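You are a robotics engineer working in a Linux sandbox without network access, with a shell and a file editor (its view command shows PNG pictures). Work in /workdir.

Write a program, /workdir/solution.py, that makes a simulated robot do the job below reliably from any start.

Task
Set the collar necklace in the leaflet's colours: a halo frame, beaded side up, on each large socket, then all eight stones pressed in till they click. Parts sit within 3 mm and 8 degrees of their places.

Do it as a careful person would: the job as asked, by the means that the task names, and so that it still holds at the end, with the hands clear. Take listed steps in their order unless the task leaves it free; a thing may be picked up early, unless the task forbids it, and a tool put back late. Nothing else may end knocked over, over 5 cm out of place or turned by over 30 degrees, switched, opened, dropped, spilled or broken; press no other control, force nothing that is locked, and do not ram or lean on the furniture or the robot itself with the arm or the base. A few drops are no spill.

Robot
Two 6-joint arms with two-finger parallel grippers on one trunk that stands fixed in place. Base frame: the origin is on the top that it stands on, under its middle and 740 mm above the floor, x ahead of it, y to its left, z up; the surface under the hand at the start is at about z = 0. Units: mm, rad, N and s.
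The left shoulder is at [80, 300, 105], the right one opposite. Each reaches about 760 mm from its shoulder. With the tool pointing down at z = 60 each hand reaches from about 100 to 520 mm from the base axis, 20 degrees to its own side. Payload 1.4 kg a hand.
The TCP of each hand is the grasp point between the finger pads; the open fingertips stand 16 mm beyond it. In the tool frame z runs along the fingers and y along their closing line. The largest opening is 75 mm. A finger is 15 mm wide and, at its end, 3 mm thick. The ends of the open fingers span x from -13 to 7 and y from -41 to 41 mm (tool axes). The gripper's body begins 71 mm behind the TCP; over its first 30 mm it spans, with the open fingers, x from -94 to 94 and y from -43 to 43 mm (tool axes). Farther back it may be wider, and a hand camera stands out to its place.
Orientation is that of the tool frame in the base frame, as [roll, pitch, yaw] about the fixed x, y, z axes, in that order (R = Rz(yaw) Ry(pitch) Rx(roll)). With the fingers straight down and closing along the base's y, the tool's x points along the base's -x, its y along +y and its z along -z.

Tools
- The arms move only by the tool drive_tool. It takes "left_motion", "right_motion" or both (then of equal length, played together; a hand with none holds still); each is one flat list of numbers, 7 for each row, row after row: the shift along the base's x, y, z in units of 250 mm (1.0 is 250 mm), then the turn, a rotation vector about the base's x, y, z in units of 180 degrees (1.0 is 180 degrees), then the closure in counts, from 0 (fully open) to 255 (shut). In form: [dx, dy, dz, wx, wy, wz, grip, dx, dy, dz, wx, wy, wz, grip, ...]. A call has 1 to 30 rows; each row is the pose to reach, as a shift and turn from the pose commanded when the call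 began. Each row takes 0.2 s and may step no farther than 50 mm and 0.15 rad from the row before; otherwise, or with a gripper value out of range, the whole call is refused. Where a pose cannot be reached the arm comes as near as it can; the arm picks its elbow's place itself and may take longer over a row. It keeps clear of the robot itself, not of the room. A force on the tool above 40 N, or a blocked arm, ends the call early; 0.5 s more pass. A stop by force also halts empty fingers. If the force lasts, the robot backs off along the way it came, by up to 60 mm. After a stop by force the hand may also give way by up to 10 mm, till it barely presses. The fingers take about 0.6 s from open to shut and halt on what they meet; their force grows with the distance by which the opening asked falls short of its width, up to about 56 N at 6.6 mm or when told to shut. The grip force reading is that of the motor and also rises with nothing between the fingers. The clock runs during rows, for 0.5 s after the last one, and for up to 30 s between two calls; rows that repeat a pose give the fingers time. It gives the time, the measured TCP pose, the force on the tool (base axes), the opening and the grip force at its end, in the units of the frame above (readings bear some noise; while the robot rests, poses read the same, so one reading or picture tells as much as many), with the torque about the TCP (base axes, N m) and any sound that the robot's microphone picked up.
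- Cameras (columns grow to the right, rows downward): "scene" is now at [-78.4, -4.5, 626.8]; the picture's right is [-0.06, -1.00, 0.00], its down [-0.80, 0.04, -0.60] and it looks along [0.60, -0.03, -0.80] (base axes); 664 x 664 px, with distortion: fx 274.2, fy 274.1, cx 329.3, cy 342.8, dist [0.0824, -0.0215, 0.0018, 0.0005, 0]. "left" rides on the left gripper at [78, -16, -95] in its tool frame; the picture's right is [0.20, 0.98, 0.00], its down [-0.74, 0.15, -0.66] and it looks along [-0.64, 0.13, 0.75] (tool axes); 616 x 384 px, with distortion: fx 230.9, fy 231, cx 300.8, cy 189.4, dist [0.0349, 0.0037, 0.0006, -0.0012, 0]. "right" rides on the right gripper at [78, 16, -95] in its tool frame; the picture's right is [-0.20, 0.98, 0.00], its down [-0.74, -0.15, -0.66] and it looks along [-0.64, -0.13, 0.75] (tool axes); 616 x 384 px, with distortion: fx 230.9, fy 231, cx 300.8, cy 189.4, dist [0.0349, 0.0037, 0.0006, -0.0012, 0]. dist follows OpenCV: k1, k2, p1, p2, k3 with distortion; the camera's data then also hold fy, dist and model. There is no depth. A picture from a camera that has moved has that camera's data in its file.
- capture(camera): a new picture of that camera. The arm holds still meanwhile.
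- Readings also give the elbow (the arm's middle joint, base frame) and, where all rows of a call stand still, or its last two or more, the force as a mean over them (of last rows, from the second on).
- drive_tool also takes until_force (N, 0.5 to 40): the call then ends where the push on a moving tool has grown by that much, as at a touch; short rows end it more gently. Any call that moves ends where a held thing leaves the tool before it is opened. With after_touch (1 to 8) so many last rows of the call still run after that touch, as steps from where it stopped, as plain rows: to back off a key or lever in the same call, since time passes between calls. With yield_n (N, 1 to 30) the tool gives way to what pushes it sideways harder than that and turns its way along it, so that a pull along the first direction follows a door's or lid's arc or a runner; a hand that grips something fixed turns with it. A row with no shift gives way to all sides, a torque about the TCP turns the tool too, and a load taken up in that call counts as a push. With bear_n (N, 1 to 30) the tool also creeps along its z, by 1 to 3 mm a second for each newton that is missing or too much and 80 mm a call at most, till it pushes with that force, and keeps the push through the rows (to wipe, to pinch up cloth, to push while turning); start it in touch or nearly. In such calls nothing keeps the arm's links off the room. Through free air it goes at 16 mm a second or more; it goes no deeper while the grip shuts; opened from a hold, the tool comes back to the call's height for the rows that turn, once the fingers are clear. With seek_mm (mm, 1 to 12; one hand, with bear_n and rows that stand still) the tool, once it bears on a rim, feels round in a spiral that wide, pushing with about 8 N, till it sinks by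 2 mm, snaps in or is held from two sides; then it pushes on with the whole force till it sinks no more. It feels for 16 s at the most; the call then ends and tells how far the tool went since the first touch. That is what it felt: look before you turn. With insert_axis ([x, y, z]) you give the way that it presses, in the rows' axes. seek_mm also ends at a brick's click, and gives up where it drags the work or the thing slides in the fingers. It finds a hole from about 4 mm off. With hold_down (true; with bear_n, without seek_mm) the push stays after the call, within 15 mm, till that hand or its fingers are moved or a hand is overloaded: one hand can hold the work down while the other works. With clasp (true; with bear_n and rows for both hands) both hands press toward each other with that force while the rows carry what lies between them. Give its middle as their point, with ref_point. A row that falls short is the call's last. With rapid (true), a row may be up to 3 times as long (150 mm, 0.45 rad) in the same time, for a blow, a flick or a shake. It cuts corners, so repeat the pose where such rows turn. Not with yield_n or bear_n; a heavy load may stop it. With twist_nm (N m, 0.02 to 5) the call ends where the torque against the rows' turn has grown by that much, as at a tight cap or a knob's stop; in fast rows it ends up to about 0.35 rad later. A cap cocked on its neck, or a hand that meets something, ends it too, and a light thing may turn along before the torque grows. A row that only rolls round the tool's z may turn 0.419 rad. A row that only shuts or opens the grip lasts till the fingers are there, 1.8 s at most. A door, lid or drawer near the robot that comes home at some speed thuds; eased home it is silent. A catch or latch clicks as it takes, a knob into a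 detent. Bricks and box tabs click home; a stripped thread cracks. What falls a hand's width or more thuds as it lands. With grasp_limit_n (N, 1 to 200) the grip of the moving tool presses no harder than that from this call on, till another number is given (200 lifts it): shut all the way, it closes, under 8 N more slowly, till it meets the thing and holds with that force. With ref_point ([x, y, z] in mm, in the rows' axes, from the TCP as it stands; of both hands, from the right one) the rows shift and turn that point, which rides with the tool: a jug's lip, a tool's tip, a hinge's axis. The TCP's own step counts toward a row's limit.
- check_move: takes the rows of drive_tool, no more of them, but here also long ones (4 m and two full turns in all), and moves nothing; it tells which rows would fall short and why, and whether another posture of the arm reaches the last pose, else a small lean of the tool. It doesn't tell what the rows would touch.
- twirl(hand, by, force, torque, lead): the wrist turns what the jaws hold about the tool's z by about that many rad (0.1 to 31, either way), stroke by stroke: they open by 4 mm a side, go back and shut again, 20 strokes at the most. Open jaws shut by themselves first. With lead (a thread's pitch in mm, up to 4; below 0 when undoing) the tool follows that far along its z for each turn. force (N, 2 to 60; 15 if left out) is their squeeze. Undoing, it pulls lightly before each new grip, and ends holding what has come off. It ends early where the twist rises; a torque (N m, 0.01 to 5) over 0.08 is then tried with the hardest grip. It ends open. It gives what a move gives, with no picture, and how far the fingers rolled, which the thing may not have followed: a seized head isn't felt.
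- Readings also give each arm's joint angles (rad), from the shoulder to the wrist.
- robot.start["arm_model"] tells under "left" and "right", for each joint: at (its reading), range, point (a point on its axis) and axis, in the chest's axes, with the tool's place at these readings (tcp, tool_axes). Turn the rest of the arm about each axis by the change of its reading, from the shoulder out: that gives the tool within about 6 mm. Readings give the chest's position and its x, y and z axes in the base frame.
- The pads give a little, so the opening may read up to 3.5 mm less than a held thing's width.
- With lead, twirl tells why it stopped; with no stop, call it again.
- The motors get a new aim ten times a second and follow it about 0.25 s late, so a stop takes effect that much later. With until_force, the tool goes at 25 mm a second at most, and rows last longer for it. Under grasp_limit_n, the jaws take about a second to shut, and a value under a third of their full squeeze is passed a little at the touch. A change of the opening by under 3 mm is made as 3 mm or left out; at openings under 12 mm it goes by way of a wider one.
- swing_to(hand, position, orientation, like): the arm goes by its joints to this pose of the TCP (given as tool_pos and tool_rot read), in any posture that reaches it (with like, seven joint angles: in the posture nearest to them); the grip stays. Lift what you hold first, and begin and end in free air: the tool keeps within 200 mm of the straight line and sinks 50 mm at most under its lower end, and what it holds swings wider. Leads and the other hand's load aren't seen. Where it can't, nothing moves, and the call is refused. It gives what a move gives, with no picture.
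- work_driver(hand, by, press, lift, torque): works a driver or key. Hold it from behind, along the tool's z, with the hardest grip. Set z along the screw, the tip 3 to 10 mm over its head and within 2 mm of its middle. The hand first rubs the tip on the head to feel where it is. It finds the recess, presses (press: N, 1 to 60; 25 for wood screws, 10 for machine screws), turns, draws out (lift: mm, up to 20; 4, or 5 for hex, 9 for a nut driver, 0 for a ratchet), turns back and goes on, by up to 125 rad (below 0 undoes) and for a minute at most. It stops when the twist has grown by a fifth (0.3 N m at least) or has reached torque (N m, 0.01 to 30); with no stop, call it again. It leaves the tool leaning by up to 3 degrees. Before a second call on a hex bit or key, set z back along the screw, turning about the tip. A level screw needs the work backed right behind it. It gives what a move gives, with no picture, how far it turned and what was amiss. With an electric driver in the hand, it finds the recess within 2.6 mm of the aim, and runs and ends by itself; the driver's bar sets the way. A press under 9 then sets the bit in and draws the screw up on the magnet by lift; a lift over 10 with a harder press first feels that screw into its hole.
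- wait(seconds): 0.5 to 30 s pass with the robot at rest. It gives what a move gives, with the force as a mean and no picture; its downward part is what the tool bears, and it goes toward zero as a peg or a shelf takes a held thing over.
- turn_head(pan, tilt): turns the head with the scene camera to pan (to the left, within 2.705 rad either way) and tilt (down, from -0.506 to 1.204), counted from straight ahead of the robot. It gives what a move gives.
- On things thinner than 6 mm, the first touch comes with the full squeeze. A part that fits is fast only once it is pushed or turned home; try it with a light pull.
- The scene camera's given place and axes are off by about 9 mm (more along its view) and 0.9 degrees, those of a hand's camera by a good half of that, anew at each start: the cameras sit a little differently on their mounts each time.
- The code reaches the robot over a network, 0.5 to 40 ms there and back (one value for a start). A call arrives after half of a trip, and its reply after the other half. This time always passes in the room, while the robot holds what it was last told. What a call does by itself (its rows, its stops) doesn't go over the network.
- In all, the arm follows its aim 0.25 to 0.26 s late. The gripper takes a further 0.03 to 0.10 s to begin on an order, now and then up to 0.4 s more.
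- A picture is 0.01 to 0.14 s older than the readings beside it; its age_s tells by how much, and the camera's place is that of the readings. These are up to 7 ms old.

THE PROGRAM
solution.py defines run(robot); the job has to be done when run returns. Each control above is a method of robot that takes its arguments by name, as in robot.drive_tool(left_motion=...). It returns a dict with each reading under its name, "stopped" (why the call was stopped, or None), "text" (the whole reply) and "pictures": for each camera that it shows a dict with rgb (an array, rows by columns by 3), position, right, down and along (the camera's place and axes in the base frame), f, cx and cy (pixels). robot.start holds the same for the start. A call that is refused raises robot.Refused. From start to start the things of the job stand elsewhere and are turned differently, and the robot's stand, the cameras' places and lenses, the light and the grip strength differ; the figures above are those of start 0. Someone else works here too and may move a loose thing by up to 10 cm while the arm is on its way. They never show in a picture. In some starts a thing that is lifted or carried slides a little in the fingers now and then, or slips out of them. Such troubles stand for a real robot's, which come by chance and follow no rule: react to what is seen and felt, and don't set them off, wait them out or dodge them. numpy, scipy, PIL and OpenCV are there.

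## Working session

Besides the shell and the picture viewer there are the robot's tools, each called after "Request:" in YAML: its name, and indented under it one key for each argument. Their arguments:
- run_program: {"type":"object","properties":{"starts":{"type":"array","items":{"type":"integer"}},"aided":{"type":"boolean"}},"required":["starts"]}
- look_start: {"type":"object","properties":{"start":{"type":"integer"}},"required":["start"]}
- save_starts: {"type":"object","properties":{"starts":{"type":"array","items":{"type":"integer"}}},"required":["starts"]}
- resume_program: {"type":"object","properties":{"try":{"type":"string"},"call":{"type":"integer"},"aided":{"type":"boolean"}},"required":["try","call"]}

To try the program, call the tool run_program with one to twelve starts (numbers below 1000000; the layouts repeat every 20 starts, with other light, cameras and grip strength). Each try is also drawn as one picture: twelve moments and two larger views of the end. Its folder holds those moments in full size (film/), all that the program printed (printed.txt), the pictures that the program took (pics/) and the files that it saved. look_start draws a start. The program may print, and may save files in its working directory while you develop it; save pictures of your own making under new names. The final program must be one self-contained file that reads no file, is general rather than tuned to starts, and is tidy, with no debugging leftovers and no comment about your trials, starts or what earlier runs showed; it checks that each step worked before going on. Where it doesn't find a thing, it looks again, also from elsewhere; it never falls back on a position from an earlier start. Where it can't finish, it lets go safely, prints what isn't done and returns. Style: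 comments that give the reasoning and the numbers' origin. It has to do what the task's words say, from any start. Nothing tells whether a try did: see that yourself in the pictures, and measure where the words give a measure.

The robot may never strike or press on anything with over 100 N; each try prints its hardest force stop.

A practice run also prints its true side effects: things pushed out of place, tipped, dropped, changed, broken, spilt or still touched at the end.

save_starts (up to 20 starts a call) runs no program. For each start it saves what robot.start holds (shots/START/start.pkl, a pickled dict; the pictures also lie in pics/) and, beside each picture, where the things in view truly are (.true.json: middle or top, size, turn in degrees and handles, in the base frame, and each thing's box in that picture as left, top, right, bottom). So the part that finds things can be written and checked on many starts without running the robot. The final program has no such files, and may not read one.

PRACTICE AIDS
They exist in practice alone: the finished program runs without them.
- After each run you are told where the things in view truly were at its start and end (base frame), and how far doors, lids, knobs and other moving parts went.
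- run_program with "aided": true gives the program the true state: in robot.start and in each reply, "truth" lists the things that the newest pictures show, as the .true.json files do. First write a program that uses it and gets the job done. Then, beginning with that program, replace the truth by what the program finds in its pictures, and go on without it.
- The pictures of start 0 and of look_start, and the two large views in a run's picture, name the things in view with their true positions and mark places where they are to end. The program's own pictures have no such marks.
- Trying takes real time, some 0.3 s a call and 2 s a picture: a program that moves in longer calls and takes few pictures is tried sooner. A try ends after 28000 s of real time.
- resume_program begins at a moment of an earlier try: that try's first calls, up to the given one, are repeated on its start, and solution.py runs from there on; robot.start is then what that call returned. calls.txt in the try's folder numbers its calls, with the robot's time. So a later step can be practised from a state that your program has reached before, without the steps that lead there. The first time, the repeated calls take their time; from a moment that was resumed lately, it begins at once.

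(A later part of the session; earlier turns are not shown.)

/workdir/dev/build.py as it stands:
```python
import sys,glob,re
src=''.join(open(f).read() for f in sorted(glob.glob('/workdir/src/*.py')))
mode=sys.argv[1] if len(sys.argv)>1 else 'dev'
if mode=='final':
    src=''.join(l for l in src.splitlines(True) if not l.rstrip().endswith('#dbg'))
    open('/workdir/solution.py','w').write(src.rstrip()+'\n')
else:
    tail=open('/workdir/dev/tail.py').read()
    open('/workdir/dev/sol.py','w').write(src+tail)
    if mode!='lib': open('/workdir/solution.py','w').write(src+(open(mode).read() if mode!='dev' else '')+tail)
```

```bash
cd /workdir && cat src/70_stock.py src/40_locate.py src/47_leaflet.py
```

```text
# ------------------------------------------------------------- taking stock

KIT = Counter({FRAME: 5, LARGE: 5, MINI: 3})


def grid_points(xs, ys):
    return np.array([(x, y, 10.0) for x in xs for y in ys])


class Stock(Bench):
    """Finding the parts."""

    @property
    def missing(self):
        return KIT - Counter(part.shape for part in self.parts)

    def survey(self, points):
        """Views from close above that show each point's surroundings twice."""
        views = []
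        for arm in sorted(self.arms, key=lambda arm: arm not in self.out):
            mine = [p for p in points if min(self.arms, key=lambda a: norm(a.foot - p)) is arm]
            if mine and arm.untaught:
                # The arm's readings are still centimetres off; the collar is the landmark to begin on.
                views += self.views_of(self.socket(2), 2, 65, arms=[arm])
                if arm.untaught:
                    continue
            while mine:
                point = mine.pop(int(np.argmin(norm(np.array(mine) - arm.tool[:3, 3]))))
                around = point + 25 * heading(np.arange(4) * np.pi / 2)
                earlier = [v for v in views if v.placed and norm(v.eye - point) < 235 and v.sees(around).all()]
                if len(earlier) < 2:
                    views += self.views_of(point, 1, 55, arms=[arm], earlier=earlier)
        return views

    def inspect(self, part):
        """Measure a part afresh from three sides, slantwise to show its tilt; None if there is none at its place."""
        self.tag = 'close'  #dbg
        views, ground = self.views_of(part.middle, 3, CARRY_Z, 40 * DEG), self.ground(without=part)
        if part.shape is FRAME:
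            return recognise_frame(views, part.centre, ground)
        stone = recognise_stone(views, part.middle, ground)
        note('inspect',part,part.centre,'->',stone and (str(stone),stone.centre,round(tilt_of(stone.axis)/DEG),round(float(stone.score),2)))  #dbg
        return stone if stone and stone.score > 0.2 and self.vacant(stone, part) else None

    def vacant(self, part, without=None):
        """Whether a newly found part is neither a known one nor one of the board's white rings."""
        taken = [(p.middle, p.shape.radius) for p in self.parts
                 if p is not without and (p.shape is FRAME) == (part.shape is FRAME)]
        if part.shape is not FRAME and part.colour not in STONES:
            taken += [((x, y, HOLDER_Z - 3), r) for x, y, r, _ in HOLDERS] + [((*p, POST_Z - 3), POST_R) for p in POSTS]
        return all(norm(part.middle - middle) > radius for middle, radius in taken)

    def search(self, views, low, high):
        """Recognise anew all loose parts between the corners low and high."""
        old = [p for p in self.loose if (p.centre[:2] > low).all() and (p.centre[:2] < high).all()]
        self.loose = [p for p in self.loose if p not in old]
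        ground = self.ground()
        likely = [p.centre for p in old if p.shape is FRAME] + [np.r_[post, POST_Z - 0.6] for post in POSTS]
        likely += [self.seated(k, FRAME, None).centre for k in range(5)]
        for point in likely + [point for _, point in hints(views, ground, low, high)[0][:12]]:
            if self.missing[FRAME] and self.vacant(Part(FRAME, None, point, UP)):
                frame = recognise_frame(views, point, ground)
                if frame and not on_post(frame):
                    frame = self.inspect(frame)
                if frame and self.vacant(frame):
                    self.loose.append(frame)

        ground, doubtful = self.ground(), []
        likely = [p.middle for p in old if p.shape is not FRAME] + [self.socket(k) + 3 * UP for k in self.clicked]
        for point in likely + [point for _, point in hints(views, ground, low, high)[1][:20]]:
            if any(norm(point[:2] - p.middle[:2]) < p.shape.radius + 2
                   for p in self.parts + doubtful if p.shape is not FRAME):
                continue
            stone = recognise_stone(views, point, ground)
            if stone and stone.score > 0.12 and self.vacant(stone):
                close = [v for v in best_views(views, point) if norm(v.eye - point) < 250]
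                note('candidate',stone,stone.centre,tilt_of(stone.axis)/DEG,stone.score,len(close))  #dbg
                if stone.colour in STONES and stone.score > 0.3 and len(close) > 1:
                    self.loose.append(stone)
                else:
                    # Few and far views fit anything, so their score says less.
                    stone.score *= (2 + len(close)) / 6
                    doubtful.append(stone)
        for stone in sorted(doubtful, key=lambda stone: -stone.score)[:8]:
            if self.missing[LARGE] or self.missing[MINI]:
                stone = self.inspect(stone)
                if stone and self.missing[stone.shape]:
                    self.loose.append(stone)
        note('stock',*[f'{p}{p.centre.round()}{tilt_of(p.axis)/DEG:.0f}' for p in self.loose])  #dbg

    def take_stock(self, near=None):
        """Look for what is missing: round near, then on the board, then wherever a hand reaches."""
        self.tag = 'survey'  #dbg
        if near is not None:
            views = self.survey(near * [1, 1, 0] + grid_points((-60, 60), (-60, 60)))
            self.search(views + self.views_of(near, 1, 55), near[:2] - 115, near[:2] + 115)
        areas = grid_points((-190, -80, 30, 130), range(-240, 241, 120)), \
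            grid_points(range(-300, 141, 110), range(-360, 361, 90))
        for points in areas:
            if self.missing:
                self.tag = 'survey'  #dbg
                scene = self.overview()
                views = self.survey(points[self.ground().open(points)])
                self.search([scene] + views, np.array([-400, -430]), np.array([LEAFLET_X, 430]))

    def pattern(self):
        """The leaflet's colours for frames and stones, once they agree with the parts at hand."""
        panel, ground = apply(LEAFLET, PANEL), self.ground()
        options = [(back / 40 + abs(yaw) / 30 + 0.5 * (arm not in self.out),
                    (arm, placed(down(yaw * DEG, lean * DEG), np.r_[panel[:2], 55] - back * heading(yaw * DEG)), 75))
                   for arm in self.arms for back in (115, 145, 175, 205) for yaw in range(-30, 31, 15)
                   for lean in (-22, -30)]
        readings, colours = [], None
        for _ in range(4):
            chosen = self.cheapest(options, partial(self.room_cost, ground))[1]
            if chosen is None:
                break
            options = [(cost, o) for cost, o in options if norm(o[1][:3, 3] - chosen[1][:3, 3]) > 20]
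            self.travel(*chosen)
            self.tag = 'leaflet'  #dbg
            readings += filter(None, [read_leaflet(self.look(chosen[0]))])
            if not readings:
                continue
            misfits = [{name: sum(r[i][name] for r in readings) for name in names} for i, names in enumerate(readings[0])]
            colours = [min(misfit, key=misfit.get) for misfit in misfits]
            # The parts show their colours better than the print, so each must find a place in the pattern.
            at_hand = [part.colour for part in self.parts if part.colour]
            costs = np.reshape([[misfit.get(name, 1e3) - min(misfit.values()) for misfit in misfits] for name in at_hand],
                               (len(at_hand), len(misfits)))
            rows, places = linear_sum_assignment(costs)
            for row, place in zip(rows, places):
                if costs[row, place] < 0.2 * len(readings):
                    colours[place] = at_hand[row]
            if costs[rows, places].sum() == 0:
                break
        if colours is None:
            raise Trouble("the leaflet can't be read")
        return colours[:5], colours[5:]

# ------------------------------------------------- finding board and collar

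def best_match(image, valid, shape, xs, ys, half, yaws, border=0):
    """Place and yaw at which shape(points), a pattern of plus and minus, fits a plan best.

    The pattern spans half to every side; its middle keeps border cells from the plan's ends.
    """
    pitch = xs[1] - xs[0]
    count = int(half / pitch)
    span = np.arange(-count, count + 1) * pitch
    grid = np.stack(np.broadcast_arrays(span[:, None], span[None], 0.0), -1)
    best = (-np.inf,)
    for yaw in yaws:
        pattern = shape(grid @ rot(yaw * UP)).astype(np.float32)
        score = cv2.filter2D((image * valid).astype(np.float32), -1, pattern / np.abs(pattern).sum(),
                             borderType=cv2.BORDER_CONSTANT)
        score = score[border:len(xs) - border, border:len(ys) - border]
        i, j = np.unravel_index(score.argmax(), score.shape)
        best = max(best, (score[i, j], xs[i + border], ys[j + border], yaw))
    return np.array(best[1:]), best[0]


def contrast(level, valid, width):
    """The logarithm of level over its mean round about, which takes out light and shade."""
    level, valid = np.log(level + 12), valid.astype(np.float32)
    mean = cv2.GaussianBlur(level * valid, (0, 0), width) / (cv2.GaussianBlur(valid, (0, 0), width) + 1e-3)
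    return np.clip(level - mean, -0.5, 0.5)


def match_collar(view, middle, within, yaws):
    xs, ys = (c + np.arange(-within - 135, within + 135, 1.5) for c in middle[:2])
    colours, valid = view.plan(xs, ys, PLATE_Z)

    def shape(points):
        plate = on_collar(points)
        border = on_collar(points, 7) & ~plate
        edge = plate & ~on_collar(points, -7)
        return edge / edge.sum() - border / border.sum()

    return best_match(contrast(colours[..., 0], valid, 8), valid, shape, xs, ys, 138, yaws, border=90)


def match_board(view):
    """The board's place in the base frame: a blue oblong that its table frames in warm colours."""
    xs, ys = np.arange(-50, 800, 4.0), np.arange(-750, 750, 4.0)
    colours, valid = view.plan(xs, ys, RIM_Z)
    blue = (colours[..., 2] - colours[..., 0]) / (colours[..., 2] + colours[..., 0] + 20)

    def shape(points):
        beyond = (np.abs(points[..., :2]) - BOARD_HALF).max(-1)
        return (np.abs(beyond) < 24) * -np.sign(beyond)

    return best_match(np.clip(blue, -0.15, 0.15), valid, shape, xs, ys, 320, np.arange(-30, 31, 2) * DEG)


def track(view, carrier, covariance, collar, collar_doubt, reaches, start=None):
    """Fit a view's pose and the collar's place to the edges of board and collar.

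    carrier is the pose that the camera rides on and covariance that pose's; collar is (x, y, yaw)
    with its doubt. Gives both anew, the carrier's covariance, and for the board and the collar
    how many edge points fit and how many should have been seen.
    """
    mount = np.linalg.inv(carrier) @ view.T
    information = np.zeros((9, 9))
    information[:6, :6], information[6:, 6:] = np.linalg.inv(covariance), np.diag(np.power(collar_doubt, -2.0))
    T, place = start or (carrier, collar)
    for reach in reaches:
        view.T = T @ mount
        lying = flat_pose(*place)
        loose = apply(lying, COLLAR_EDGE[0]), COLLAR_EDGE[1] @ lying[:3, :3].T
        points, tangents, channels = joined([(*loose, np.tile(RED, (len(loose[0]), 1))),
                                             BOARD_MARKS, board_sides(view.eye)])
        of_collar = np.arange(len(points)) < len(loose[0])
        offset, slope, step = view.edges(points, tangents, channels, reach)
        shown = view.sees(points)
        for centre, radius in view.hidden:
            shown &= norm(np.cross(unit(points - view.eye), centre - view.eye)) > radius
        slope = slope * shown[:, None]
        rows = np.c_[-twist_rows(points, slope, T[:3, 3]),
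                     twist_rows(points, slope, lying[:3, 3])[:, [0, 1, 5]] * of_collar[:, None]]
        twist, total, rest = robust_step(rows, offset, information, np.r_[gap(carrier, T), collar - place], reach)
        T, place = nudge(T, twist), place + twist[6:]
    view.T = T @ mount
    fits = shown & (step > 0) & (np.abs(rest) < 0.6)
    counts = [((fits & group).sum(), (shown & group).sum()) for group in (~of_collar, of_collar)]
    return T, place, np.linalg.inv(total)[:6, :6], counts


def find_board(picture):
    """From a scene picture: the board's pose in the base frame, the view in the board's frame, the collar."""
    view = View(picture)
    told = view.T
    view.T = np.linalg.inv(flat_pose(*match_board(view)[0])) @ told
    collar, _ = match_collar(view, COLLAR_ON_BOARD, 110, np.arange(-30, 31, 5) * DEG)
    covariance = np.diag(np.r_[15, 15, 15, [1.5 * DEG] * 3] ** 2)
    _, collar, _, counts = track(view, view.T, covariance, collar, (5, 5, 3 * DEG), (5, 4, 3, 2, 1.5))
    if min(fit / max(shown, 1) for fit, shown in counts) < 0.55:
        return None
    view.placed = True
    # The camera is better placed by the board than by its own data; those only say where the
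    # board lies on the level table: the yaw, and the spot under the camera.
    turn = told[:3, :3] @ view.T[:3, :3].T
    yaw = np.arctan2(turn[1, 0] - turn[0, 1], turn[0, 0] + turn[1, 1])
    return flat_pose(*(told[:3, 3] - rot(yaw * UP) @ view.eye)[:2], yaw), view, collar


def locate(arm, view, collar, collar_doubt):
    """Place a hand's view by the board and the collar, and teach the arm what was learnt.

    Gives the collar's place, or None where the collar doesn't show as it should.
    """
    carrier, covariance = arm.tool, arm.doubt()
    rough = arm.untaught
    start, reaches = None, (5, 3, 2, 1.5)
    if rough:
        # Too far off for edges: shift the arm till the collar lies where it is known to lie.
        found, _ = match_collar(view, collar, 50, collar[2] + np.arange(-9, 10, 3) * DEG)
        start = flat_pose(*collar) @ np.linalg.inv(flat_pose(*found)) @ carrier, collar
        reaches = (12, 10, 8, 6, 4, 3, 2, 1.5)
    T, place, after, counts = track(view, carrier, covariance, collar, collar_doubt, reaches, start)
    (board_fit, board_shown), (collar_fit, collar_shown) = counts
    if not rough and collar_shown > 60 and collar_fit < 0.45 * collar_shown:
        # The collar is loose and may have been moved: search for it afresh.
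        view.T = carrier @ arm.mount
        found, _ = match_collar(view, collar, 110, collar[2] + np.arange(-60, 61, 4) * DEG)
        again = track(view, carrier, covariance, found, (4, 4, 4 * DEG), (8, 5, 3, 2, 1.5))
        note('collar search',collar_fit,collar_shown,found,again[3])  #dbg
        if again[3][1][0] > max(1.3 * collar_fit, 50):
            T, place, after, counts = again
            (board_fit, board_shown), (collar_fit, collar_shown) = counts
    view.placed = board_fit + collar_fit > max(0.35 * (board_shown + collar_shown), 100 if rough else 20)
    event('locate',side=arm.side,gap=gap(T,carrier),counts=counts,place=place,placed=view.placed,T=T)  #dbg
    if view.placed:
        arm.learn(T, after)
    view.T = arm.tool @ arm.mount
    return place if view.placed and collar_fit > max(40, 0.4 * collar_shown) else None



# ------------------------------------------------------- reading the leaflet

LEAFLET = pose(rot([0, LEAFLET_LEAN - np.pi / 2, 0]), (LEAFLET_X, 0, 0))     # its x runs up the page
PANEL = np.array([70.0, -135.0, 0.0])       # the last panel, "from above", is at the lower right


def read_leaflet(view):
    """How badly each colour fits each of the five frames and the eight stones; None if they don't show."""
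    pitch = 0.75
    xs, ys = (c + np.arange(-110, 110, pitch) for c in PANEL[:2])
    page = np.stack(np.broadcast_arrays(xs[:, None], ys[None], 0.0), -1)
    uv = view.project(apply(LEAFLET, page))
    rgb, valid = view.sample(uv), view.sample(uv, view.clear, cv2.INTER_NEAREST) > 0
    ink = -contrast(rgb[..., 1], valid, 14)

    def match(scale):
        def shape(points):
            plate = on_collar(points / scale)
            border = on_collar(points / scale, 9) & ~plate
            return plate / plate.sum() - border / border.sum()

        return (*best_match(ink, valid, shape, xs, ys, 140 * scale, [0.0], border=60), scale)

    place, fit, scale = max(map(match, np.arange(0.48, 0.63, 0.01)), key=lambda m: m[1])

    def hue(points):
        points = apply(LEAFLET @ flat_pose(*place), points * [scale, scale, 0])
        if view.sees(points).mean() < 0.8:
            return np.full(2, np.nan)
        return chroma(np.median(view.sample(view.project(points)), 0))

    def circles(centre, radii):
        return centre + np.concatenate([r * heading(np.arange(20) * np.pi / 10) for r in radii])

    # The grey band beside each socket gives the light's colour there; the paper may be blown out.
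    light = np.array([hue(-(NECK_R + 4) * heading(a + np.r_[-16:-9, 10:17] * DEG)) for a in np.r_[LARGE_AT, MINI_AT]])
    domes = [hue(circles(socket, (1, 2.5) if k >= 5 else (2, 5))) for k, socket in enumerate(SOCKETS)] - light
    rings = [hue(circles(socket, (12, 13, 14))) for socket in SOCKETS[:5]] - light[:5]
    # Blur gives a ring a tenth of its stone's colour. Apart from that, the printed gold lacks
    # 13 to 35 % of blue and the black under 9 %. The printed stones are 30 % paler than the parts.
    lack = (0.1 * domes[:5] - rings)[:, 1]
    note('leaflet',place,fit,scale,domes.ravel(),lack)  #dbg
    if fit < 0.12 or np.isnan(domes).any() or np.isnan(rings).any():
        return None
    sizes = [[name for name in STONES if STONES[name] is LARGE]] * 5 + [["red", "white"]] * 3
    return ([{"gold": 2 * (0.1 - value), "black": 2 * (value - 0.1)} for value in lack]
            + [{name: norm(dome - 0.7 * np.array(PALETTE[name])) for name in names} for dome, names in zip(domes, sizes)])
```

```bash
cd /workdir && python3 dev/build.py dev && cat dev/tail.py && cat dev/brief.py
```

```text
import pickle as _pk, time as _tm, traceback as _tb
np.set_printoptions(precision=2,suppress=True,linewidth=200)
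_NOTES=[];_LOG=[];_EV=[]
def note(*a):
    s=' '.join(f'{x:.2f}' if isinstance(x,(float,np.floating)) else str(x) for x in a);_NOTES.append(f'[{len(_LOG)}] '+s)
    if globals().get('_ECHO'): print(_NOTES[-1])
def event(kind,**k):
    import copy
    _EV.append((len(_LOG),kind,copy.deepcopy(k)))
class _Spy:
    def __init__(s,r): s._r=r;s.start=r.start;s.Refused=r.Refused;s.truth=r.start.get('truth')
    def __getattr__(s,n):
        def f(**k):
            r=getattr(s._r,n)(**k);c=dict(r)
            if r.get('pictures'): c['pictures']={h:{**P,'rgb':cv2.imencode('.png',np.asarray(P['rgb']))[1]} for h,P in r['pictures'].items()}
            if r.get('truth'): s.truth=r['truth']
            _LOG.append((n,k,c));return r
        return f
_run=globals().get('run')
def run(robot):
    t=_tm.time()
    try: _run(_Spy(robot))
    except Exception: note(_tb.format_exc());print(_tb.format_exc()[-900:])
    finally:
        _pk.dump((robot.start,_LOG),open('log.pkl','wb'));open('notes.txt','w').write('\n'.join(_NOTES)+'\n');_pk.dump(_EV,open('ev.pkl','wb'))
        print('calls',len(_LOG),'real s',round(_tm.time()-t),'cpu',round(_tm.process_time()))
# brief.py RUN : one line per handled part
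import sys,glob,re
for run in sorted(glob.glob(f'/workdir/runs/{sys.argv[1]}*')):
    print('##',run.split('/')[-1]);line=''
    for n in open(run+'/notes.txt'):
        n=re.sub(r'\s+',' ',n.strip()).replace('[ ','[').replace(' ]',']');m=re.match(r'\[(\d+)\] (.*)',n)
        if not m: continue
        i,t=m.groups()
        if t.startswith('== '): print(line);line=f'{i} '+t[10:].replace(' stone','').replace(' large','L').replace(' mini','M');g=0
        elif t.startswith('grip'): line+=' g'+t[t.rfind(' ',0,t.find('(')-1):].replace("'",'').replace(' ','')
        elif t.startswith('gauge'):
            g+=1
            if g==1: line+=' h'+t[6:t.find(']')+1]
            else:
                d=[float(x) for x in re.findall(r'\[(.*?)\]',t)[1].split()]
                if max(map(abs,d))>.5: line+=f' SL{i}{d[:2]}'
        elif t.startswith('stud down') or t.startswith('frame down') or t.startswith('top down'): line+=f' {t[0]}{i}'+t[t.find('['):]
        elif t.startswith('press'):
            if 'snap' in t: line+=' SNAP'+t.split()[1]
        elif t.startswith('down'): line+=' SET'+t[4:]
        elif t.startswith('!!'): line+=f' !!{i}'+t[2:]
        elif t.startswith('Trace'): line+=' TRACEBACK'
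    print(line)
```

Request:
run_program:
  starts: [240,241,242,244,245,246,247,250,251,252]
  aided: true

```text
start 240: the program ran to its end; ended at 1102 s after 899 calls; force stops 0; side effects: none; picture: runs/028_start240/film.png
truly, at the start (base frame, mm): gold halo frame middle [337.0, 33.0, 17.0], turned -90.0 degrees; black halo frame middle [337.0, 89.0, 17.0], turned -90.0 degrees; gold halo frame middle [337.0, -293.0, 17.0], turned -90.0 degrees; black halo frame middle [337.0, -237.0, 17.0], turned -90.0 degrees; gold halo frame middle [281.0, 89.0, 17.0], turned -90.0 degrees; teal snap stone middle [409.0, -133.0, 16.0], turned -156.0 degrees; pink snap stone middle [391.0, -40.0, 15.0], turned 39.0 degrees; purple snap stone middle [384.0, -179.0, 15.0], turned 153.0 degrees; pink snap stone middle [190.0, -72.0, 15.0], turned 140.0 degrees; teal snap stone middle [229.0, -8.0, 15.0], turned 28.0 degrees; white mini snap middle [260.0, 146.0, 18.0], turned 140.0 degrees; red mini snap middle [203.0, -115.0, 14.0], turned 99.0 degrees; white mini snap middle [395.0, 11.0, 14.0], turned 92.0 degrees; necklace project board middle [317.0, -102.0, 9.0], turned -90.0 degrees; collar necklace middle [313.0, -102.0, 11.0], turned -90.0 degrees; necklace leaflet middle [587.0, -102.0, 133.0], turned -90.0 degrees
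truly, at the end (base frame, mm): gold halo frame middle [267.0, -98.0, 12.0], turned 0.0 degrees; black halo frame middle [277.0, -61.0, 12.0], turned -28.0 degrees; gold halo frame middle [301.0, -166.0, 12.0], turned -151.0 degrees; black halo frame middle [277.0, -136.0, 12.0], turned -91.0 degrees; gold halo frame middle [303.0, -32.0, 12.0], turned -90.0 degrees; teal snap stone middle [301.0, -166.0, 17.0], turned -132.0 degrees; pink snap stone middle [277.0, -60.0, 17.0], turned 36.0 degrees; purple snap stone middle [268.0, -98.0, 17.0], turned 114.0 degrees; pink snap stone middle [276.0, -136.0, 17.0], turned -178.0 degrees; teal snap stone middle [303.0, -31.0, 17.0], turned 37.0 degrees; white mini snap middle [240.0, -59.0, 16.0], turned 135.0 degrees; red mini snap middle [233.0, -98.0, 16.0], turned 70.0 degrees; white mini snap middle [239.0, -136.0, 16.0], turned -178.0 degrees; collar necklace middle [316.0, -99.0, 11.0], turned -91.0 degrees; necklace project board middle [317.0, -102.0, 9.0], turned -90.0 degrees; necklace leaflet middle [587.0, -102.0, 133.0], turned -90.0 degrees
Setback: the pink large stone isn't where it was.
All five frames are laid and all eight stones have clicked.
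calls 899 real s 978 cpu 152

start 241: the program ran to its end; ended at 1061 s after 829 calls; force stops 0; side effects: none; picture: runs/028_start241/film.png
truly, at the start (base frame, mm): gold halo frame middle [387.0, 83.0, 17.0], turned -90.0 degrees; black halo frame middle [387.0, 139.0, 17.0], turned -90.0 degrees; gold halo frame middle [387.0, -243.0, 17.0], turned -90.0 degrees; black halo frame middle [387.0, -187.0, 17.0], turned -90.0 degrees; gold halo frame middle [331.0, 139.0, 17.0], turned -90.0 degrees; teal snap stone middle [341.0, -258.0, 15.0], turned -102.0 degrees; pink snap stone middle [490.0, 120.0, 15.0], turned -14.0 degrees; purple snap stone middle [389.0, -128.0, 15.0], turned 19.0 degrees; pink snap stone middle [311.0, -39.0, 16.0], turned -102.0 degrees; teal snap stone middle [265.0, -58.0, 15.0], turned 146.0 degrees; white mini snap middle [246.0, -94.0, 14.0], turned -162.0 degrees; red mini snap middle [261.0, -176.0, 14.0], turned 161.0 degrees; white mini snap middle [478.0, -145.0, 14.0], turned -103.0 degrees; necklace project board middle [367.0, -52.0, 9.0], turned -90.0 degrees; collar necklace middle [363.0, -52.0, 11.0], turned -90.0 degrees; necklace leaflet middle [637.0, -52.0, 133.0], turned -90.0 degrees
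truly, at the end (base frame, mm): gold halo frame middle [312.0, -50.0, 12.0], turned 24.0 degrees; black halo frame middle [320.0, -13.0, 12.0], turned -92.0 degrees; gold halo frame middle [346.0, -117.0, 12.0], turned -142.0 degrees; black halo frame middle [321.0, -88.0, 12.0], turned -85.0 degrees; gold halo frame middle [345.0, 17.0, 12.0], turned -88.0 degrees; teal snap stone middle [347.0, -117.0, 17.0], turned -177.0 degrees; pink snap stone middle [321.0, -13.0, 17.0], turned 17.0 degrees; purple snap stone middle [312.0, -50.0, 17.0], turned 19.0 degrees; pink snap stone middle [321.0, -88.0, 17.0], turned -123.0 degrees; teal snap stone middle [346.0, 17.0, 17.0], turned 75.0 degrees; white mini snap middle [283.0, -12.0, 16.0], turned 173.0 degrees; red mini snap middle [277.0, -50.0, 16.0], turned -133.0 degrees; white mini snap middle [284.0, -89.0, 16.0], turned 176.0 degrees; collar necklace middle [361.0, -50.0, 11.0], turned -90.0 degrees; necklace project board middle [367.0, -52.0, 9.0], turned -90.0 degrees
All five frames are laid and all eight stones have clicked.
calls 829 real s 955 cpu 137

start 242: the program ran to its end; ended at 6668 s after 5793 calls; force stops 2, the hardest at 52 N; side effects: none; picture: runs/028_start242/film.png
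truly, at the start (base frame, mm): gold halo frame middle [287.0, 133.0, 17.0], turned -90.0 degrees; black halo frame middle [287.0, 189.0, 17.0], turned -90.0 degrees; gold halo frame middle [287.0, -193.0, 17.0], turned -90.0 degrees; black halo frame middle [287.0, -137.0, 17.0], turned -90.0 degrees; gold halo frame middle [231.0, 189.0, 17.0], turned -90.0 degrees; teal snap stone middle [391.0, -93.0, 15.0], turned -39.0 degrees; pink snap stone middle [328.0, -92.0, 15.0], turned -178.0 degrees; purple snap stone middle [289.0, -72.0, 15.0], turned 30.0 degrees; pink snap stone middle [182.0, 11.0, 16.0], turned -69.0 degrees; teal snap stone middle [195.0, -169.0, 15.0], turned -51.0 degrees; white mini snap middle [126.0, -114.0, 18.0], turned 113.0 degrees; red mini snap middle [218.0, -30.0, 16.0], turned 88.0 degrees; white mini snap middle [407.0, -13.0, 18.0], turned -42.0 degrees; necklace leaflet middle [537.0, -2.0, 133.0], turned -90.0 degrees; necklace project board middle [267.0, -2.0, 9.0], turned -90.0 degrees; collar necklace middle [263.0, -2.0, 11.0], turned -90.0 degrees
truly, at the end (base frame, mm): gold halo frame middle [215.0, 4.0, 12.0], turned -102.0 degrees; black halo frame middle [225.0, 42.0, 12.0], turned -92.0 degrees; gold halo frame middle [246.0, -64.0, 12.0], turned -46.0 degrees; black halo frame middle [222.0, -34.0, 12.0], turned -69.0 degrees; gold halo frame middle [251.0, 70.0, 12.0], turned -92.0 degrees; teal snap stone middle [251.0, 70.0, 17.0], turned -111.0 degrees; pink snap stone middle [223.0, -34.0, 17.0], turned -164.0 degrees; purple snap stone middle [215.0, 4.0, 17.0], turned 24.0 degrees; pink snap stone middle [225.0, 42.0, 17.0], turned -114.0 degrees; teal snap stone middle [247.0, -64.0, 17.0],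 turned -32.0 degrees; white mini snap middle [185.0, -33.0, 16.0], turned 101.0 degrees; red mini snap middle [180.0, 5.0, 16.0], turned 77.0 degrees; white mini snap middle [407.0, -13.0, 18.0], turned -42.0 degrees; collar necklace middle [263.0, 3.0, 11.0], turned -92.0 degrees; necklace project board middle [267.0, -2.0, 9.0], turned -90.0 degrees; necklace leaflet middle [537.0, -2.0, 133.0], turned -90.0 degrees
 18 mm short of its goal; it was held back.
Setback: the right hand ends 288 mm short of its goal; stopped in row 2 (right hand): the force on the tool passed its limit at 40 N (the readings are from after the stop) (hand on the robot's body); the commanded pose is now the measured one.
Setback: the right hand ends 225 mm short of its goal; it was held back.
Setback: the right hand ends 23 mm short of its goal; stopped in row 15 (right hand): the arm was blocked (arm near the robot's body); the commanded pose is now the measured one.
Setback: the right hand ends 318 mm short of its goal; it was held back.
Setback: the left hand ends 15 mm short of its goal; it was held back.
Setback: the right hand ends 155 mm short of its goal; it was held back.
Setback: the right hand ends 182 mm short of its goal; it was held back.
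Setback: the right hand ends 16 mm short of its goal; it was held back.
Setback: the right hand ends 289 mm short of its goal; it was held back.
Setback: the right hand ends 302 mm short of its goal; it was held back.
Setback: the right hand ends 302 mm short of its goal; it was held back.
Setback: the right hand ends 302 mm short of its goal; it was held back.
Setback: the right hand ends 302 mm short of its goal; it was held back.
Setback: the right hand ends 302 mm short of its goal; it was held back.
Setback: the right hand ends 302 mm short of its goal; it was held back.
Setback: the right hand ends 302 mm short of its goal; it was held back.
Setback: the right hand ends 302 mm short of its goal; it was held back.
Setback: the right hand ends 302 mm short of its goal; it was held back.
Setback: the right hand ends 302 mm short of its goal; it was held back.
Setback: the right hand ends 302 mm short of its goal; it was held back.
Setback: the right hand ends 302 mm short of its goal; it was held back.
Setback: the right hand ends 302 mm short of its goal; it was held back.
Setback: the right hand ends 302 mm short of its goal; it was held back.
Setback: the right hand ends 302 mm short of its goal; it was held back.
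Setback: the right hand ends 302 mm short of its goal; it was held back.
Setback: the right hand ends 302 mm short of its goal; it was held back.
Setback: the right hand ends 302 mm short of its goal; it was held back.
Setback: the right hand ends 302 mm short of its goal; it was held back.
Setback: the right hand ends 302 mm short of its goal; it was held back.
Not done: the stone in socket 6.
calls 5793 real s 4465 cpu 1367

start 244: the program ran to its end; ended at 1548 s after 1358 calls; force stops 0; side effects: none; picture: runs/028_start244/film.png
truly, at the start (base frame, mm): gold halo frame middle [337.0, 33.0, 17.0], turned -90.0 degrees; black halo frame middle [337.0, 89.0, 17.0], turned -90.0 degrees; gold halo frame middle [337.0, -293.0, 17.0], turned -90.0 degrees; black halo frame middle [337.0, -237.0, 17.0], turned -90.0 degrees; gold halo frame middle [281.0, 89.0, 17.0], turned -90.0 degrees; teal snap stone middle [339.0, -172.0, 15.0], turned -166.0 degrees; pink snap stone middle [322.0, -32.0, 15.0], turned 76.0 degrees; purple snap stone middle [415.0, -295.0, 15.0], turned -45.0 degrees; pink snap stone middle [219.0, -132.0, 15.0], turned -125.0 degrees; teal snap stone middle [179.0, 154.0, 9.0], turned 71.0 degrees; white mini snap middle [212.0, -67.0, 14.0], turned -103.0 degrees; red mini snap middle [203.0, -210.0, 14.0], turned -33.0 degrees; white mini snap middle [428.0, 1.0, 14.0], turned -26.0 degrees; necklace project board middle [317.0, -102.0, 9.0], turned -90.0 degrees; collar necklace middle [313.0, -102.0, 11.0], turned -90.0 degrees; necklace leaflet middle [587.0, -102.0, 133.0], turned -90.0 degrees
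truly, at the end (base frame, mm): gold halo frame middle [267.0, -101.0, 12.0], turned -76.0 degrees; black halo frame middle [275.0, -63.0, 12.0], turned -19.0 degrees; gold halo frame middle [302.0, -167.0, 12.0], turned -74.0 degrees; black halo frame middle [277.0, -138.0, 12.0], turned -89.0 degrees; gold halo frame middle [300.0, -32.0, 12.0], turned -95.0 degrees; teal snap stone middle [302.0, -167.0, 17.0], turned 104.0 degrees; pink snap stone middle [275.0, -63.0, 17.0], turned 65.0 degrees; purple snap stone middle [267.0, -101.0, 17.0], turned -94.0 degrees; pink snap stone middle [276.0, -138.0, 17.0], turned -113.0 degrees; teal snap stone middle [299.0, -33.0, 17.0], turned -115.0 degrees; white mini snap middle [239.0, -140.0, 16.0], turned -93.0 degrees; red mini snap middle [232.0, -101.0, 16.0], turned -7.0 degrees; white mini snap middle [237.0, -63.0, 16.0], turned -42.0 degrees; collar necklace middle [315.0, -100.0, 11.0], turned -89.0 degrees; necklace project board middle [317.0, -102.0, 9.0], turned -90.0 degrees; necklace leaflet middle [587.0, -102.0, 133.0], turned -90.0 degrees
All five frames are laid and all eight stones have clicked.
calls 1358 real s 1281 cpu 205

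start 245: the program ran to its end; ended at 1218 s after 916 calls; force stops 0; side effects: none; picture: runs/028_start245/film.png
truly, at the start (base frame, mm): gold halo frame middle [387.0, 83.0, 17.0], turned -90.0 degrees; black halo frame middle [387.0, 139.0, 17.0], turned -90.0 degrees; gold halo frame middle [387.0, -243.0, 17.0], turned -90.0 degrees; black halo frame middle [387.0, -187.0, 17.0], turned -90.0 degrees; gold halo frame middle [331.0, 139.0, 17.0], turned -90.0 degrees; teal snap stone middle [454.0, 4.0, 15.0], turned 50.0 degrees; pink snap stone middle [475.0, -115.0, 15.0], turned 14.0 degrees; purple snap stone middle [474.0, -220.0, 15.0], turned -58.0 degrees; pink snap stone middle [279.0, -291.0, 15.0], turned 162.0 degrees; teal snap stone middle [300.0, -176.0, 15.0], turned 82.0 degrees; white mini snap middle [304.0, 227.0, 6.0], turned 170.0 degrees; red mini snap middle [126.0, -154.0, 6.0], turned 172.0 degrees; white mini snap middle [467.0, -260.0, 14.0], turned -12.0 degrees; necklace project board middle [367.0, -52.0, 9.0], turned -90.0 degrees; collar necklace middle [363.0, -52.0, 11.0], turned -90.0 degrees; necklace leaflet middle [637.0, -52.0, 133.0], turned -90.0 degrees
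truly, at the end (base frame, mm): gold halo frame middle [315.0, -54.0, 12.0], turned 2.0 degrees; black halo frame middle [324.0, -16.0, 12.0], turned -136.0 degrees; gold halo frame middle [350.0, -121.0, 12.0], turned -45.0 degrees; black halo frame middle [324.0, -91.0, 12.0], turned -97.0 degrees; gold halo frame middle [349.0, 14.0, 12.0], turned -89.0 degrees; teal snap stone middle [349.0, 14.0, 17.0], turned 65.0 degrees; pink snap stone middle [324.0, -16.0, 17.0], turned -113.0 degrees; purple snap stone middle [315.0, -54.0, 17.0], turned -92.0 degrees; pink snap stone middle [325.0, -91.0, 17.0], turned -167.0 degrees; teal snap stone middle [350.0, -121.0, 17.0], turned 68.0 degrees; white mini snap middle [286.0, -16.0, 16.0], turned 162.0 degrees; red mini snap middle [280.0, -54.0, 16.0], turned -172.0 degrees; white mini snap middle [287.0, -92.0, 16.0], turned -1.0 degrees; collar necklace middle [364.0, -53.0, 11.0], turned -89.0 degrees; necklace project board middle [367.0, -52.0, 9.0], turned -90.0 degrees
Setback: the black frame doesn't lie on socket 2.
All five frames are laid and all eight stones have clicked.
calls 916 real s 1016 cpu 156

start 246: the program ran to its end; ended at 1143 s after 931 calls; force stops 0; side effects: none; picture: runs/028_start246/film.png
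truly, at the start (base frame, mm): gold halo frame middle [387.0, 133.0, 17.0], turned -90.0 degrees; black halo frame middle [387.0, 189.0, 17.0], turned -90.0 degrees; gold halo frame middle [387.0, -193.0, 17.0], turned -90.0 degrees; black halo frame middle [387.0, -137.0, 17.0], turned -90.0 degrees; gold halo frame middle [331.0, 189.0, 17.0], turned -90.0 degrees; teal snap stone middle [477.0, 86.0, 15.0], turned -89.0 degrees; pink snap stone middle [349.0, -26.0, 15.0], turned -104.0 degrees; purple snap stone middle [441.0, -148.0, 15.0], turned 18.0 degrees; pink snap stone middle [248.0, -199.0, 15.0], turned -156.0 degrees; teal snap stone middle [227.0, 125.0, 19.0], turned 165.0 degrees; white mini snap middle [312.0, 286.0, 6.0], turned 4.0 degrees; red mini snap middle [151.0, -140.0, 6.0], turned 165.0 degrees; white mini snap middle [440.0, 52.0, 14.0], turned -29.0 degrees; necklace project board middle [367.0, -2.0, 9.0], turned -90.0 degrees; collar necklace middle [363.0, -2.0, 11.0], turned -90.0 degrees; necklace leaflet middle [637.0, -2.0, 133.0], turned -90.0 degrees
truly, at the end (base frame, mm): gold halo frame middle [311.0, 0.0, 12.0], turned -93.0 degrees; black halo frame middle [321.0, 37.0, 12.0], turned -27.0 degrees; gold halo frame middle [345.0, -68.0, 12.0], turned -69.0 degrees; black halo frame middle [320.0, -38.0, 12.0], turned -86.0 degrees; gold halo frame middle [346.0, 67.0, 12.0], turned -91.0 degrees; teal snap stone middle [345.0, -68.0, 17.0], turned -28.0 degrees; pink snap stone middle [321.0, 37.0, 17.0], turned -108.0 degrees; purple snap stone middle [312.0, 0.0, 17.0], turned 34.0 degrees; pink snap stone middle [320.0, -38.0, 17.0], turned -145.0 degrees; teal snap stone middle [346.0, 66.0, 17.0], turned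 165.0 degrees; white mini snap middle [283.0, 38.0, 16.0], turned -16.0 degrees; red mini snap middle [277.0, 0.0, 16.0], turned -179.0 degrees; white mini snap middle [283.0, -39.0, 16.0], turned 29.0 degrees; collar necklace middle [360.0, -1.0, 11.0], turned -90.0 degrees; necklace project board middle [367.0, -2.0, 9.0], turned -90.0 degrees
All five frames are laid and all eight stones have clicked.
calls 931 real s 1023 cpu 162

start 247: the program ran to its end; ended at 975 s after 867 calls; force stops 0; side effects: none; picture: runs/028_start247/film.png
truly, at the start (base frame, mm): gold halo frame middle [337.0, 133.0, 17.0], turned -90.0 degrees; black halo frame middle [337.0, 189.0, 17.0], turned -90.0 degrees; gold halo frame middle [337.0, -193.0, 17.0], turned -90.0 degrees; black halo frame middle [337.0, -137.0, 17.0], turned -90.0 degrees; gold halo frame middle [281.0, 189.0, 17.0], turned -90.0 degrees; teal snap stone middle [444.0, 22.0, 15.0], turned 51.0 degrees; pink snap stone middle [431.0, 117.0, 15.0], turned 57.0 degrees; purple snap stone middle [348.0, -65.0, 17.0], turned 49.0 degrees; pink snap stone middle [249.0, -68.0, 15.0], turned 131.0 degrees; teal snap stone middle [187.0, -17.0, 15.0], turned 64.0 degrees; white mini snap middle [189.0, 195.0, 14.0], turned 14.0 degrees; red mini snap middle [175.0, -68.0, 18.0], turned -178.0 degrees; white mini snap middle [415.0, -205.0, 14.0], turned -136.0 degrees; necklace project board middle [317.0, -2.0, 9.0], turned -90.0 degrees; collar necklace middle [313.0, -2.0, 11.0], turned -90.0 degrees; necklace leaflet middle [587.0, -2.0, 133.0], turned -90.0 degrees
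truly, at the end (base frame, mm): gold halo frame middle [266.0, 1.0, 12.0], turned -89.0 degrees; black halo frame middle [275.0, 39.0, 12.0], turned -28.0 degrees; gold halo frame middle [299.0, -66.0, 12.0], turned -77.0 degrees; black halo frame middle [275.0, -36.0, 12.0], turned -92.0 degrees; gold halo frame middle [301.0, 69.0, 12.0], turned -93.0 degrees; teal snap stone middle [300.0, 68.0, 17.0], turned 96.0 degrees; pink snap stone middle [275.0, 39.0, 17.0], turned 102.0 degrees; purple snap stone middle [266.0, 1.0, 17.0], turned 55.0 degrees; pink snap stone middle [274.0, -37.0, 17.0], turned 128.0 degrees; teal snap stone middle [299.0, -66.0, 17.0], turned 70.0 degrees; white mini snap middle [237.0, 40.0, 16.0], turned -21.0 degrees; red mini snap middle [231.0, 2.0, 16.0], turned 160.0 degrees; white mini snap middle [237.0, -37.0, 16.0], turned -167.0 degrees; collar necklace middle [314.0, 1.0, 11.0], turned -90.0 degrees; necklace project board middle [317.0, -2.0, 9.0], turned -90.0 degrees
All five frames are laid and all eight stones have clicked.
calls 867 real s 923 cpu 130

start 250: the program ran to its end; ended at 1225 s after 1022 calls; force stops 0; side effects: none; picture: runs/028_start250/film.png
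truly, at the start (base frame, mm): gold halo frame middle [337.0, 33.0, 17.0], turned -90.0 degrees; black halo frame middle [337.0, 89.0, 17.0], turned -90.0 degrees; gold halo frame middle [337.0, -293.0, 17.0], turned -90.0 degrees; black halo frame middle [337.0, -237.0, 17.0], turned -90.0 degrees; gold halo frame middle [281.0, 89.0, 17.0], turned -90.0 degrees; teal snap stone middle [444.0, -59.0, 15.0], turned 40.0 degrees; pink snap stone middle [325.0, -102.0, 15.0], turned -31.0 degrees; purple snap stone middle [400.0, -58.0, 15.0], turned 57.0 degrees; pink snap stone middle [174.0, -109.0, 19.0], turned 69.0 degrees; teal snap stone middle [257.0, -31.0, 15.0], turned -136.0 degrees; white mini snap middle [182.0, 135.0, 13.0], turned -87.0 degrees; red mini snap middle [258.0, -319.0, 14.0], turned 78.0 degrees; white mini snap middle [289.0, -156.0, 14.0], turned -150.0 degrees; necklace project board middle [317.0, -102.0, 9.0], turned -90.0 degrees; collar necklace middle [313.0, -102.0, 11.0], turned -90.0 degrees; necklace leaflet middle [587.0, -102.0, 133.0], turned -90.0 degrees
truly, at the end (base frame, mm): gold halo frame middle [264.0, -97.0, 12.0], turned -3.0 degrees; black halo frame middle [275.0, -59.0, 12.0], turned -137.0 degrees; gold halo frame middle [296.0, -166.0, 12.0], turned -146.0 degrees; black halo frame middle [272.0, -134.0, 12.0], turned -96.0 degrees; gold halo frame middle [301.0, -31.0, 12.0], turned -94.0 degrees; teal snap stone middle [296.0, -165.0, 17.0], turned -41.0 degrees; pink snap stone middle [275.0, -59.0, 17.0], turned -28.0 degrees; purple snap stone middle [264.0, -97.0, 17.0], turned 59.0 degrees; pink snap stone middle [272.0, -135.0, 17.0], turned 82.0 degrees; teal snap stone middle [301.0, -31.0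, 17.0], turned -95.0 degrees; white mini snap middle [235.0, -134.0, 16.0], turned -112.0 degrees; red mini snap middle [229.0, -95.0, 16.0], turned 66.0 degrees; white mini snap middle [237.0, -57.0, 16.0], turned 37.0 degrees; collar necklace middle [313.0, -98.0, 11.0], turned -92.0 degrees; necklace project board middle [317.0, -102.0, 9.0], turned -90.0 degrees; necklace leaflet middle [587.0, -102.0, 133.0], turned -90.0 degrees
Setback: the right hand ends 128 mm short of its goal; it was held back.
Setback: the left hand meets something 2.4 mm over its aim.
All five frames are laid and all eight stones have clicked.
calls 1022 real s 1012 cpu 146

start 251: the program ran to its end; ended at 1085 s after 922 calls; force stops 0; side effects: none; picture: runs/028_start251/film.png
truly, at the start (base frame, mm): gold halo frame middle [387.0, 283.0, 17.0], turned -90.0 degrees; black halo frame middle [387.0, 339.0, 17.0], turned -90.0 degrees; gold halo frame middle [387.0, -43.0, 17.0], turned -90.0 degrees; black halo frame middle [387.0, 13.0, 17.0], turned -90.0 degrees; gold halo frame middle [331.0, 339.0, 17.0], turned -90.0 degrees; teal snap stone middle [493.0, 219.0, 15.0], turned -40.0 degrees; pink snap stone middle [375.0, 218.0, 15.0], turned -155.0 degrees; purple snap stone middle [478.0, 101.0, 15.0], turned 53.0 degrees; pink snap stone middle [282.0, -82.0, 15.0], turned 38.0 degrees; teal snap stone middle [131.0, 33.0, 7.0], turned 148.0 degrees; white mini snap middle [244.0, 136.0, 14.0], turned 132.0 degrees; red mini snap middle [195.0, -10.0, 6.0], turned -8.0 degrees; white mini snap middle [479.0, 154.0, 14.0], turned 54.0 degrees; necklace project board middle [367.0, 148.0, 9.0], turned -90.0 degrees; collar necklace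 middle [363.0, 148.0, 11.0], turned -90.0 degrees; necklace leaflet middle [637.0, 148.0, 133.0], turned -90.0 degrees
truly, at the end (base frame, mm): gold halo frame middle [313.0, 147.0, 12.0], turned -89.0 degrees; black halo frame middle [321.0, 185.0, 12.0], turned -40.0 degrees; gold halo frame middle [347.0, 80.0, 12.0], turned -166.0 degrees; black halo frame middle [322.0, 110.0, 12.0], turned -174.0 degrees; gold halo frame middle [346.0, 214.0, 12.0], turned -87.0 degrees; teal snap stone middle [345.0, 214.0, 17.0], turned 32.0 degrees; pink snap stone middle [321.0, 184.0, 17.0], turned -175.0 degrees; purple snap stone middle [312.0, 147.0, 17.0], turned -62.0 degrees; pink snap stone middle [322.0, 109.0, 17.0], turned -21.0 degrees; teal snap stone middle [347.0, 80.0, 17.0], turned -141.0 degrees; white mini snap middle [284.0, 108.0, 16.0], turned 148.0 degrees; red mini snap middle [277.0, 146.0, 16.0], turned -64.0 degrees; white mini snap middle [283.0, 185.0, 16.0], turned 110.0 degrees; collar necklace middle [361.0, 147.0, 11.0], turned -89.0 degrees; necklace project board middle [367.0, 148.0, 9.0], turned -90.0 degrees; necklace leaflet middle [637.0, 148.0, 133.0], turned -90.0 degrees
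All five frames are laid and all eight stones have clicked.
calls 922 real s 999 cpu 158

start 252: the program ran to its end; ended at 974 s after 854 calls; force stops 0; side effects: none; picture: runs/028_start252/film.png
truly, at the start (base frame, mm): gold halo frame middle [337.0, 83.0, 17.0], turned -90.0 degrees; black halo frame middle [337.0, 139.0, 17.0], turned -90.0 degrees; gold halo frame middle [337.0, -243.0, 17.0], turned -90.0 degrees; black halo frame middle [337.0, -187.0, 17.0], turned -90.0 degrees; gold halo frame middle [281.0, 139.0, 17.0], turned -90.0 degrees; teal snap stone middle [330.0, 2.0, 15.0], turned -177.0 degrees; pink snap stone middle [399.0, -6.0, 15.0], turned -179.0 degrees; purple snap stone middle [387.0, -259.0, 15.0], turned -148.0 degrees; pink snap stone middle [205.0, -235.0, 15.0], turned -5.0 degrees; teal snap stone middle [91.0, 89.0, 7.0], turned -160.0 degrees; white mini snap middle [186.0, 109.0, 13.0], turned 167.0 degrees; red mini snap middle [157.0, -243.0, 6.0], turned -4.0 degrees; white mini snap middle [357.0, -102.0, 14.0], turned -39.0 degrees; necklace project board middle [317.0, -52.0, 9.0], turned -90.0 degrees; collar necklace middle [313.0, -52.0, 11.0], turned -90.0 degrees; necklace leaflet middle [587.0, -52.0, 133.0], turned -90.0 degrees
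truly, at the end (base frame, mm): gold halo frame middle [264.0, -50.0, 12.0], turned -94.0 degrees; black halo frame middle [273.0, -13.0, 12.0], turned -24.0 degrees; gold halo frame middle [297.0, -119.0, 12.0], turned -83.0 degrees; black halo frame middle [272.0, -89.0, 12.0], turned -87.0 degrees; gold halo frame middle [299.0, 16.0, 12.0], turned -91.0 degrees; teal snap stone middle [297.0, -118.0, 17.0], turned -178.0 degrees; pink snap stone middle [273.0, -13.0, 17.0], turned -104.0 degrees; purple snap stone middle [264.0, -51.0, 17.0], turned -173.0 degrees; pink snap stone middle [272.0, -88.0, 17.0], turned 45.0 degrees; teal snap stone middle [299.0, 16.0, 17.0], turned -162.0 degrees; white mini snap middle [236.0, -12.0, 16.0], turned 94.0 degrees; red mini snap middle [229.0, -50.0, 16.0], turned 32.0 degrees; white mini snap middle [234.0, -89.0, 16.0], turned -29.0 degrees; collar necklace middle [312.0, -51.0, 11.0], turned -91.0 degrees; necklace project board middle [317.0, -52.0, 9.0], turned -90.0 degrees; necklace leaflet middle [587.0, -52.0, 133.0], turned -90.0 degrees
All five frames are laid and all eight stones have clicked.
calls 854 real s 917 cpu 148
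```

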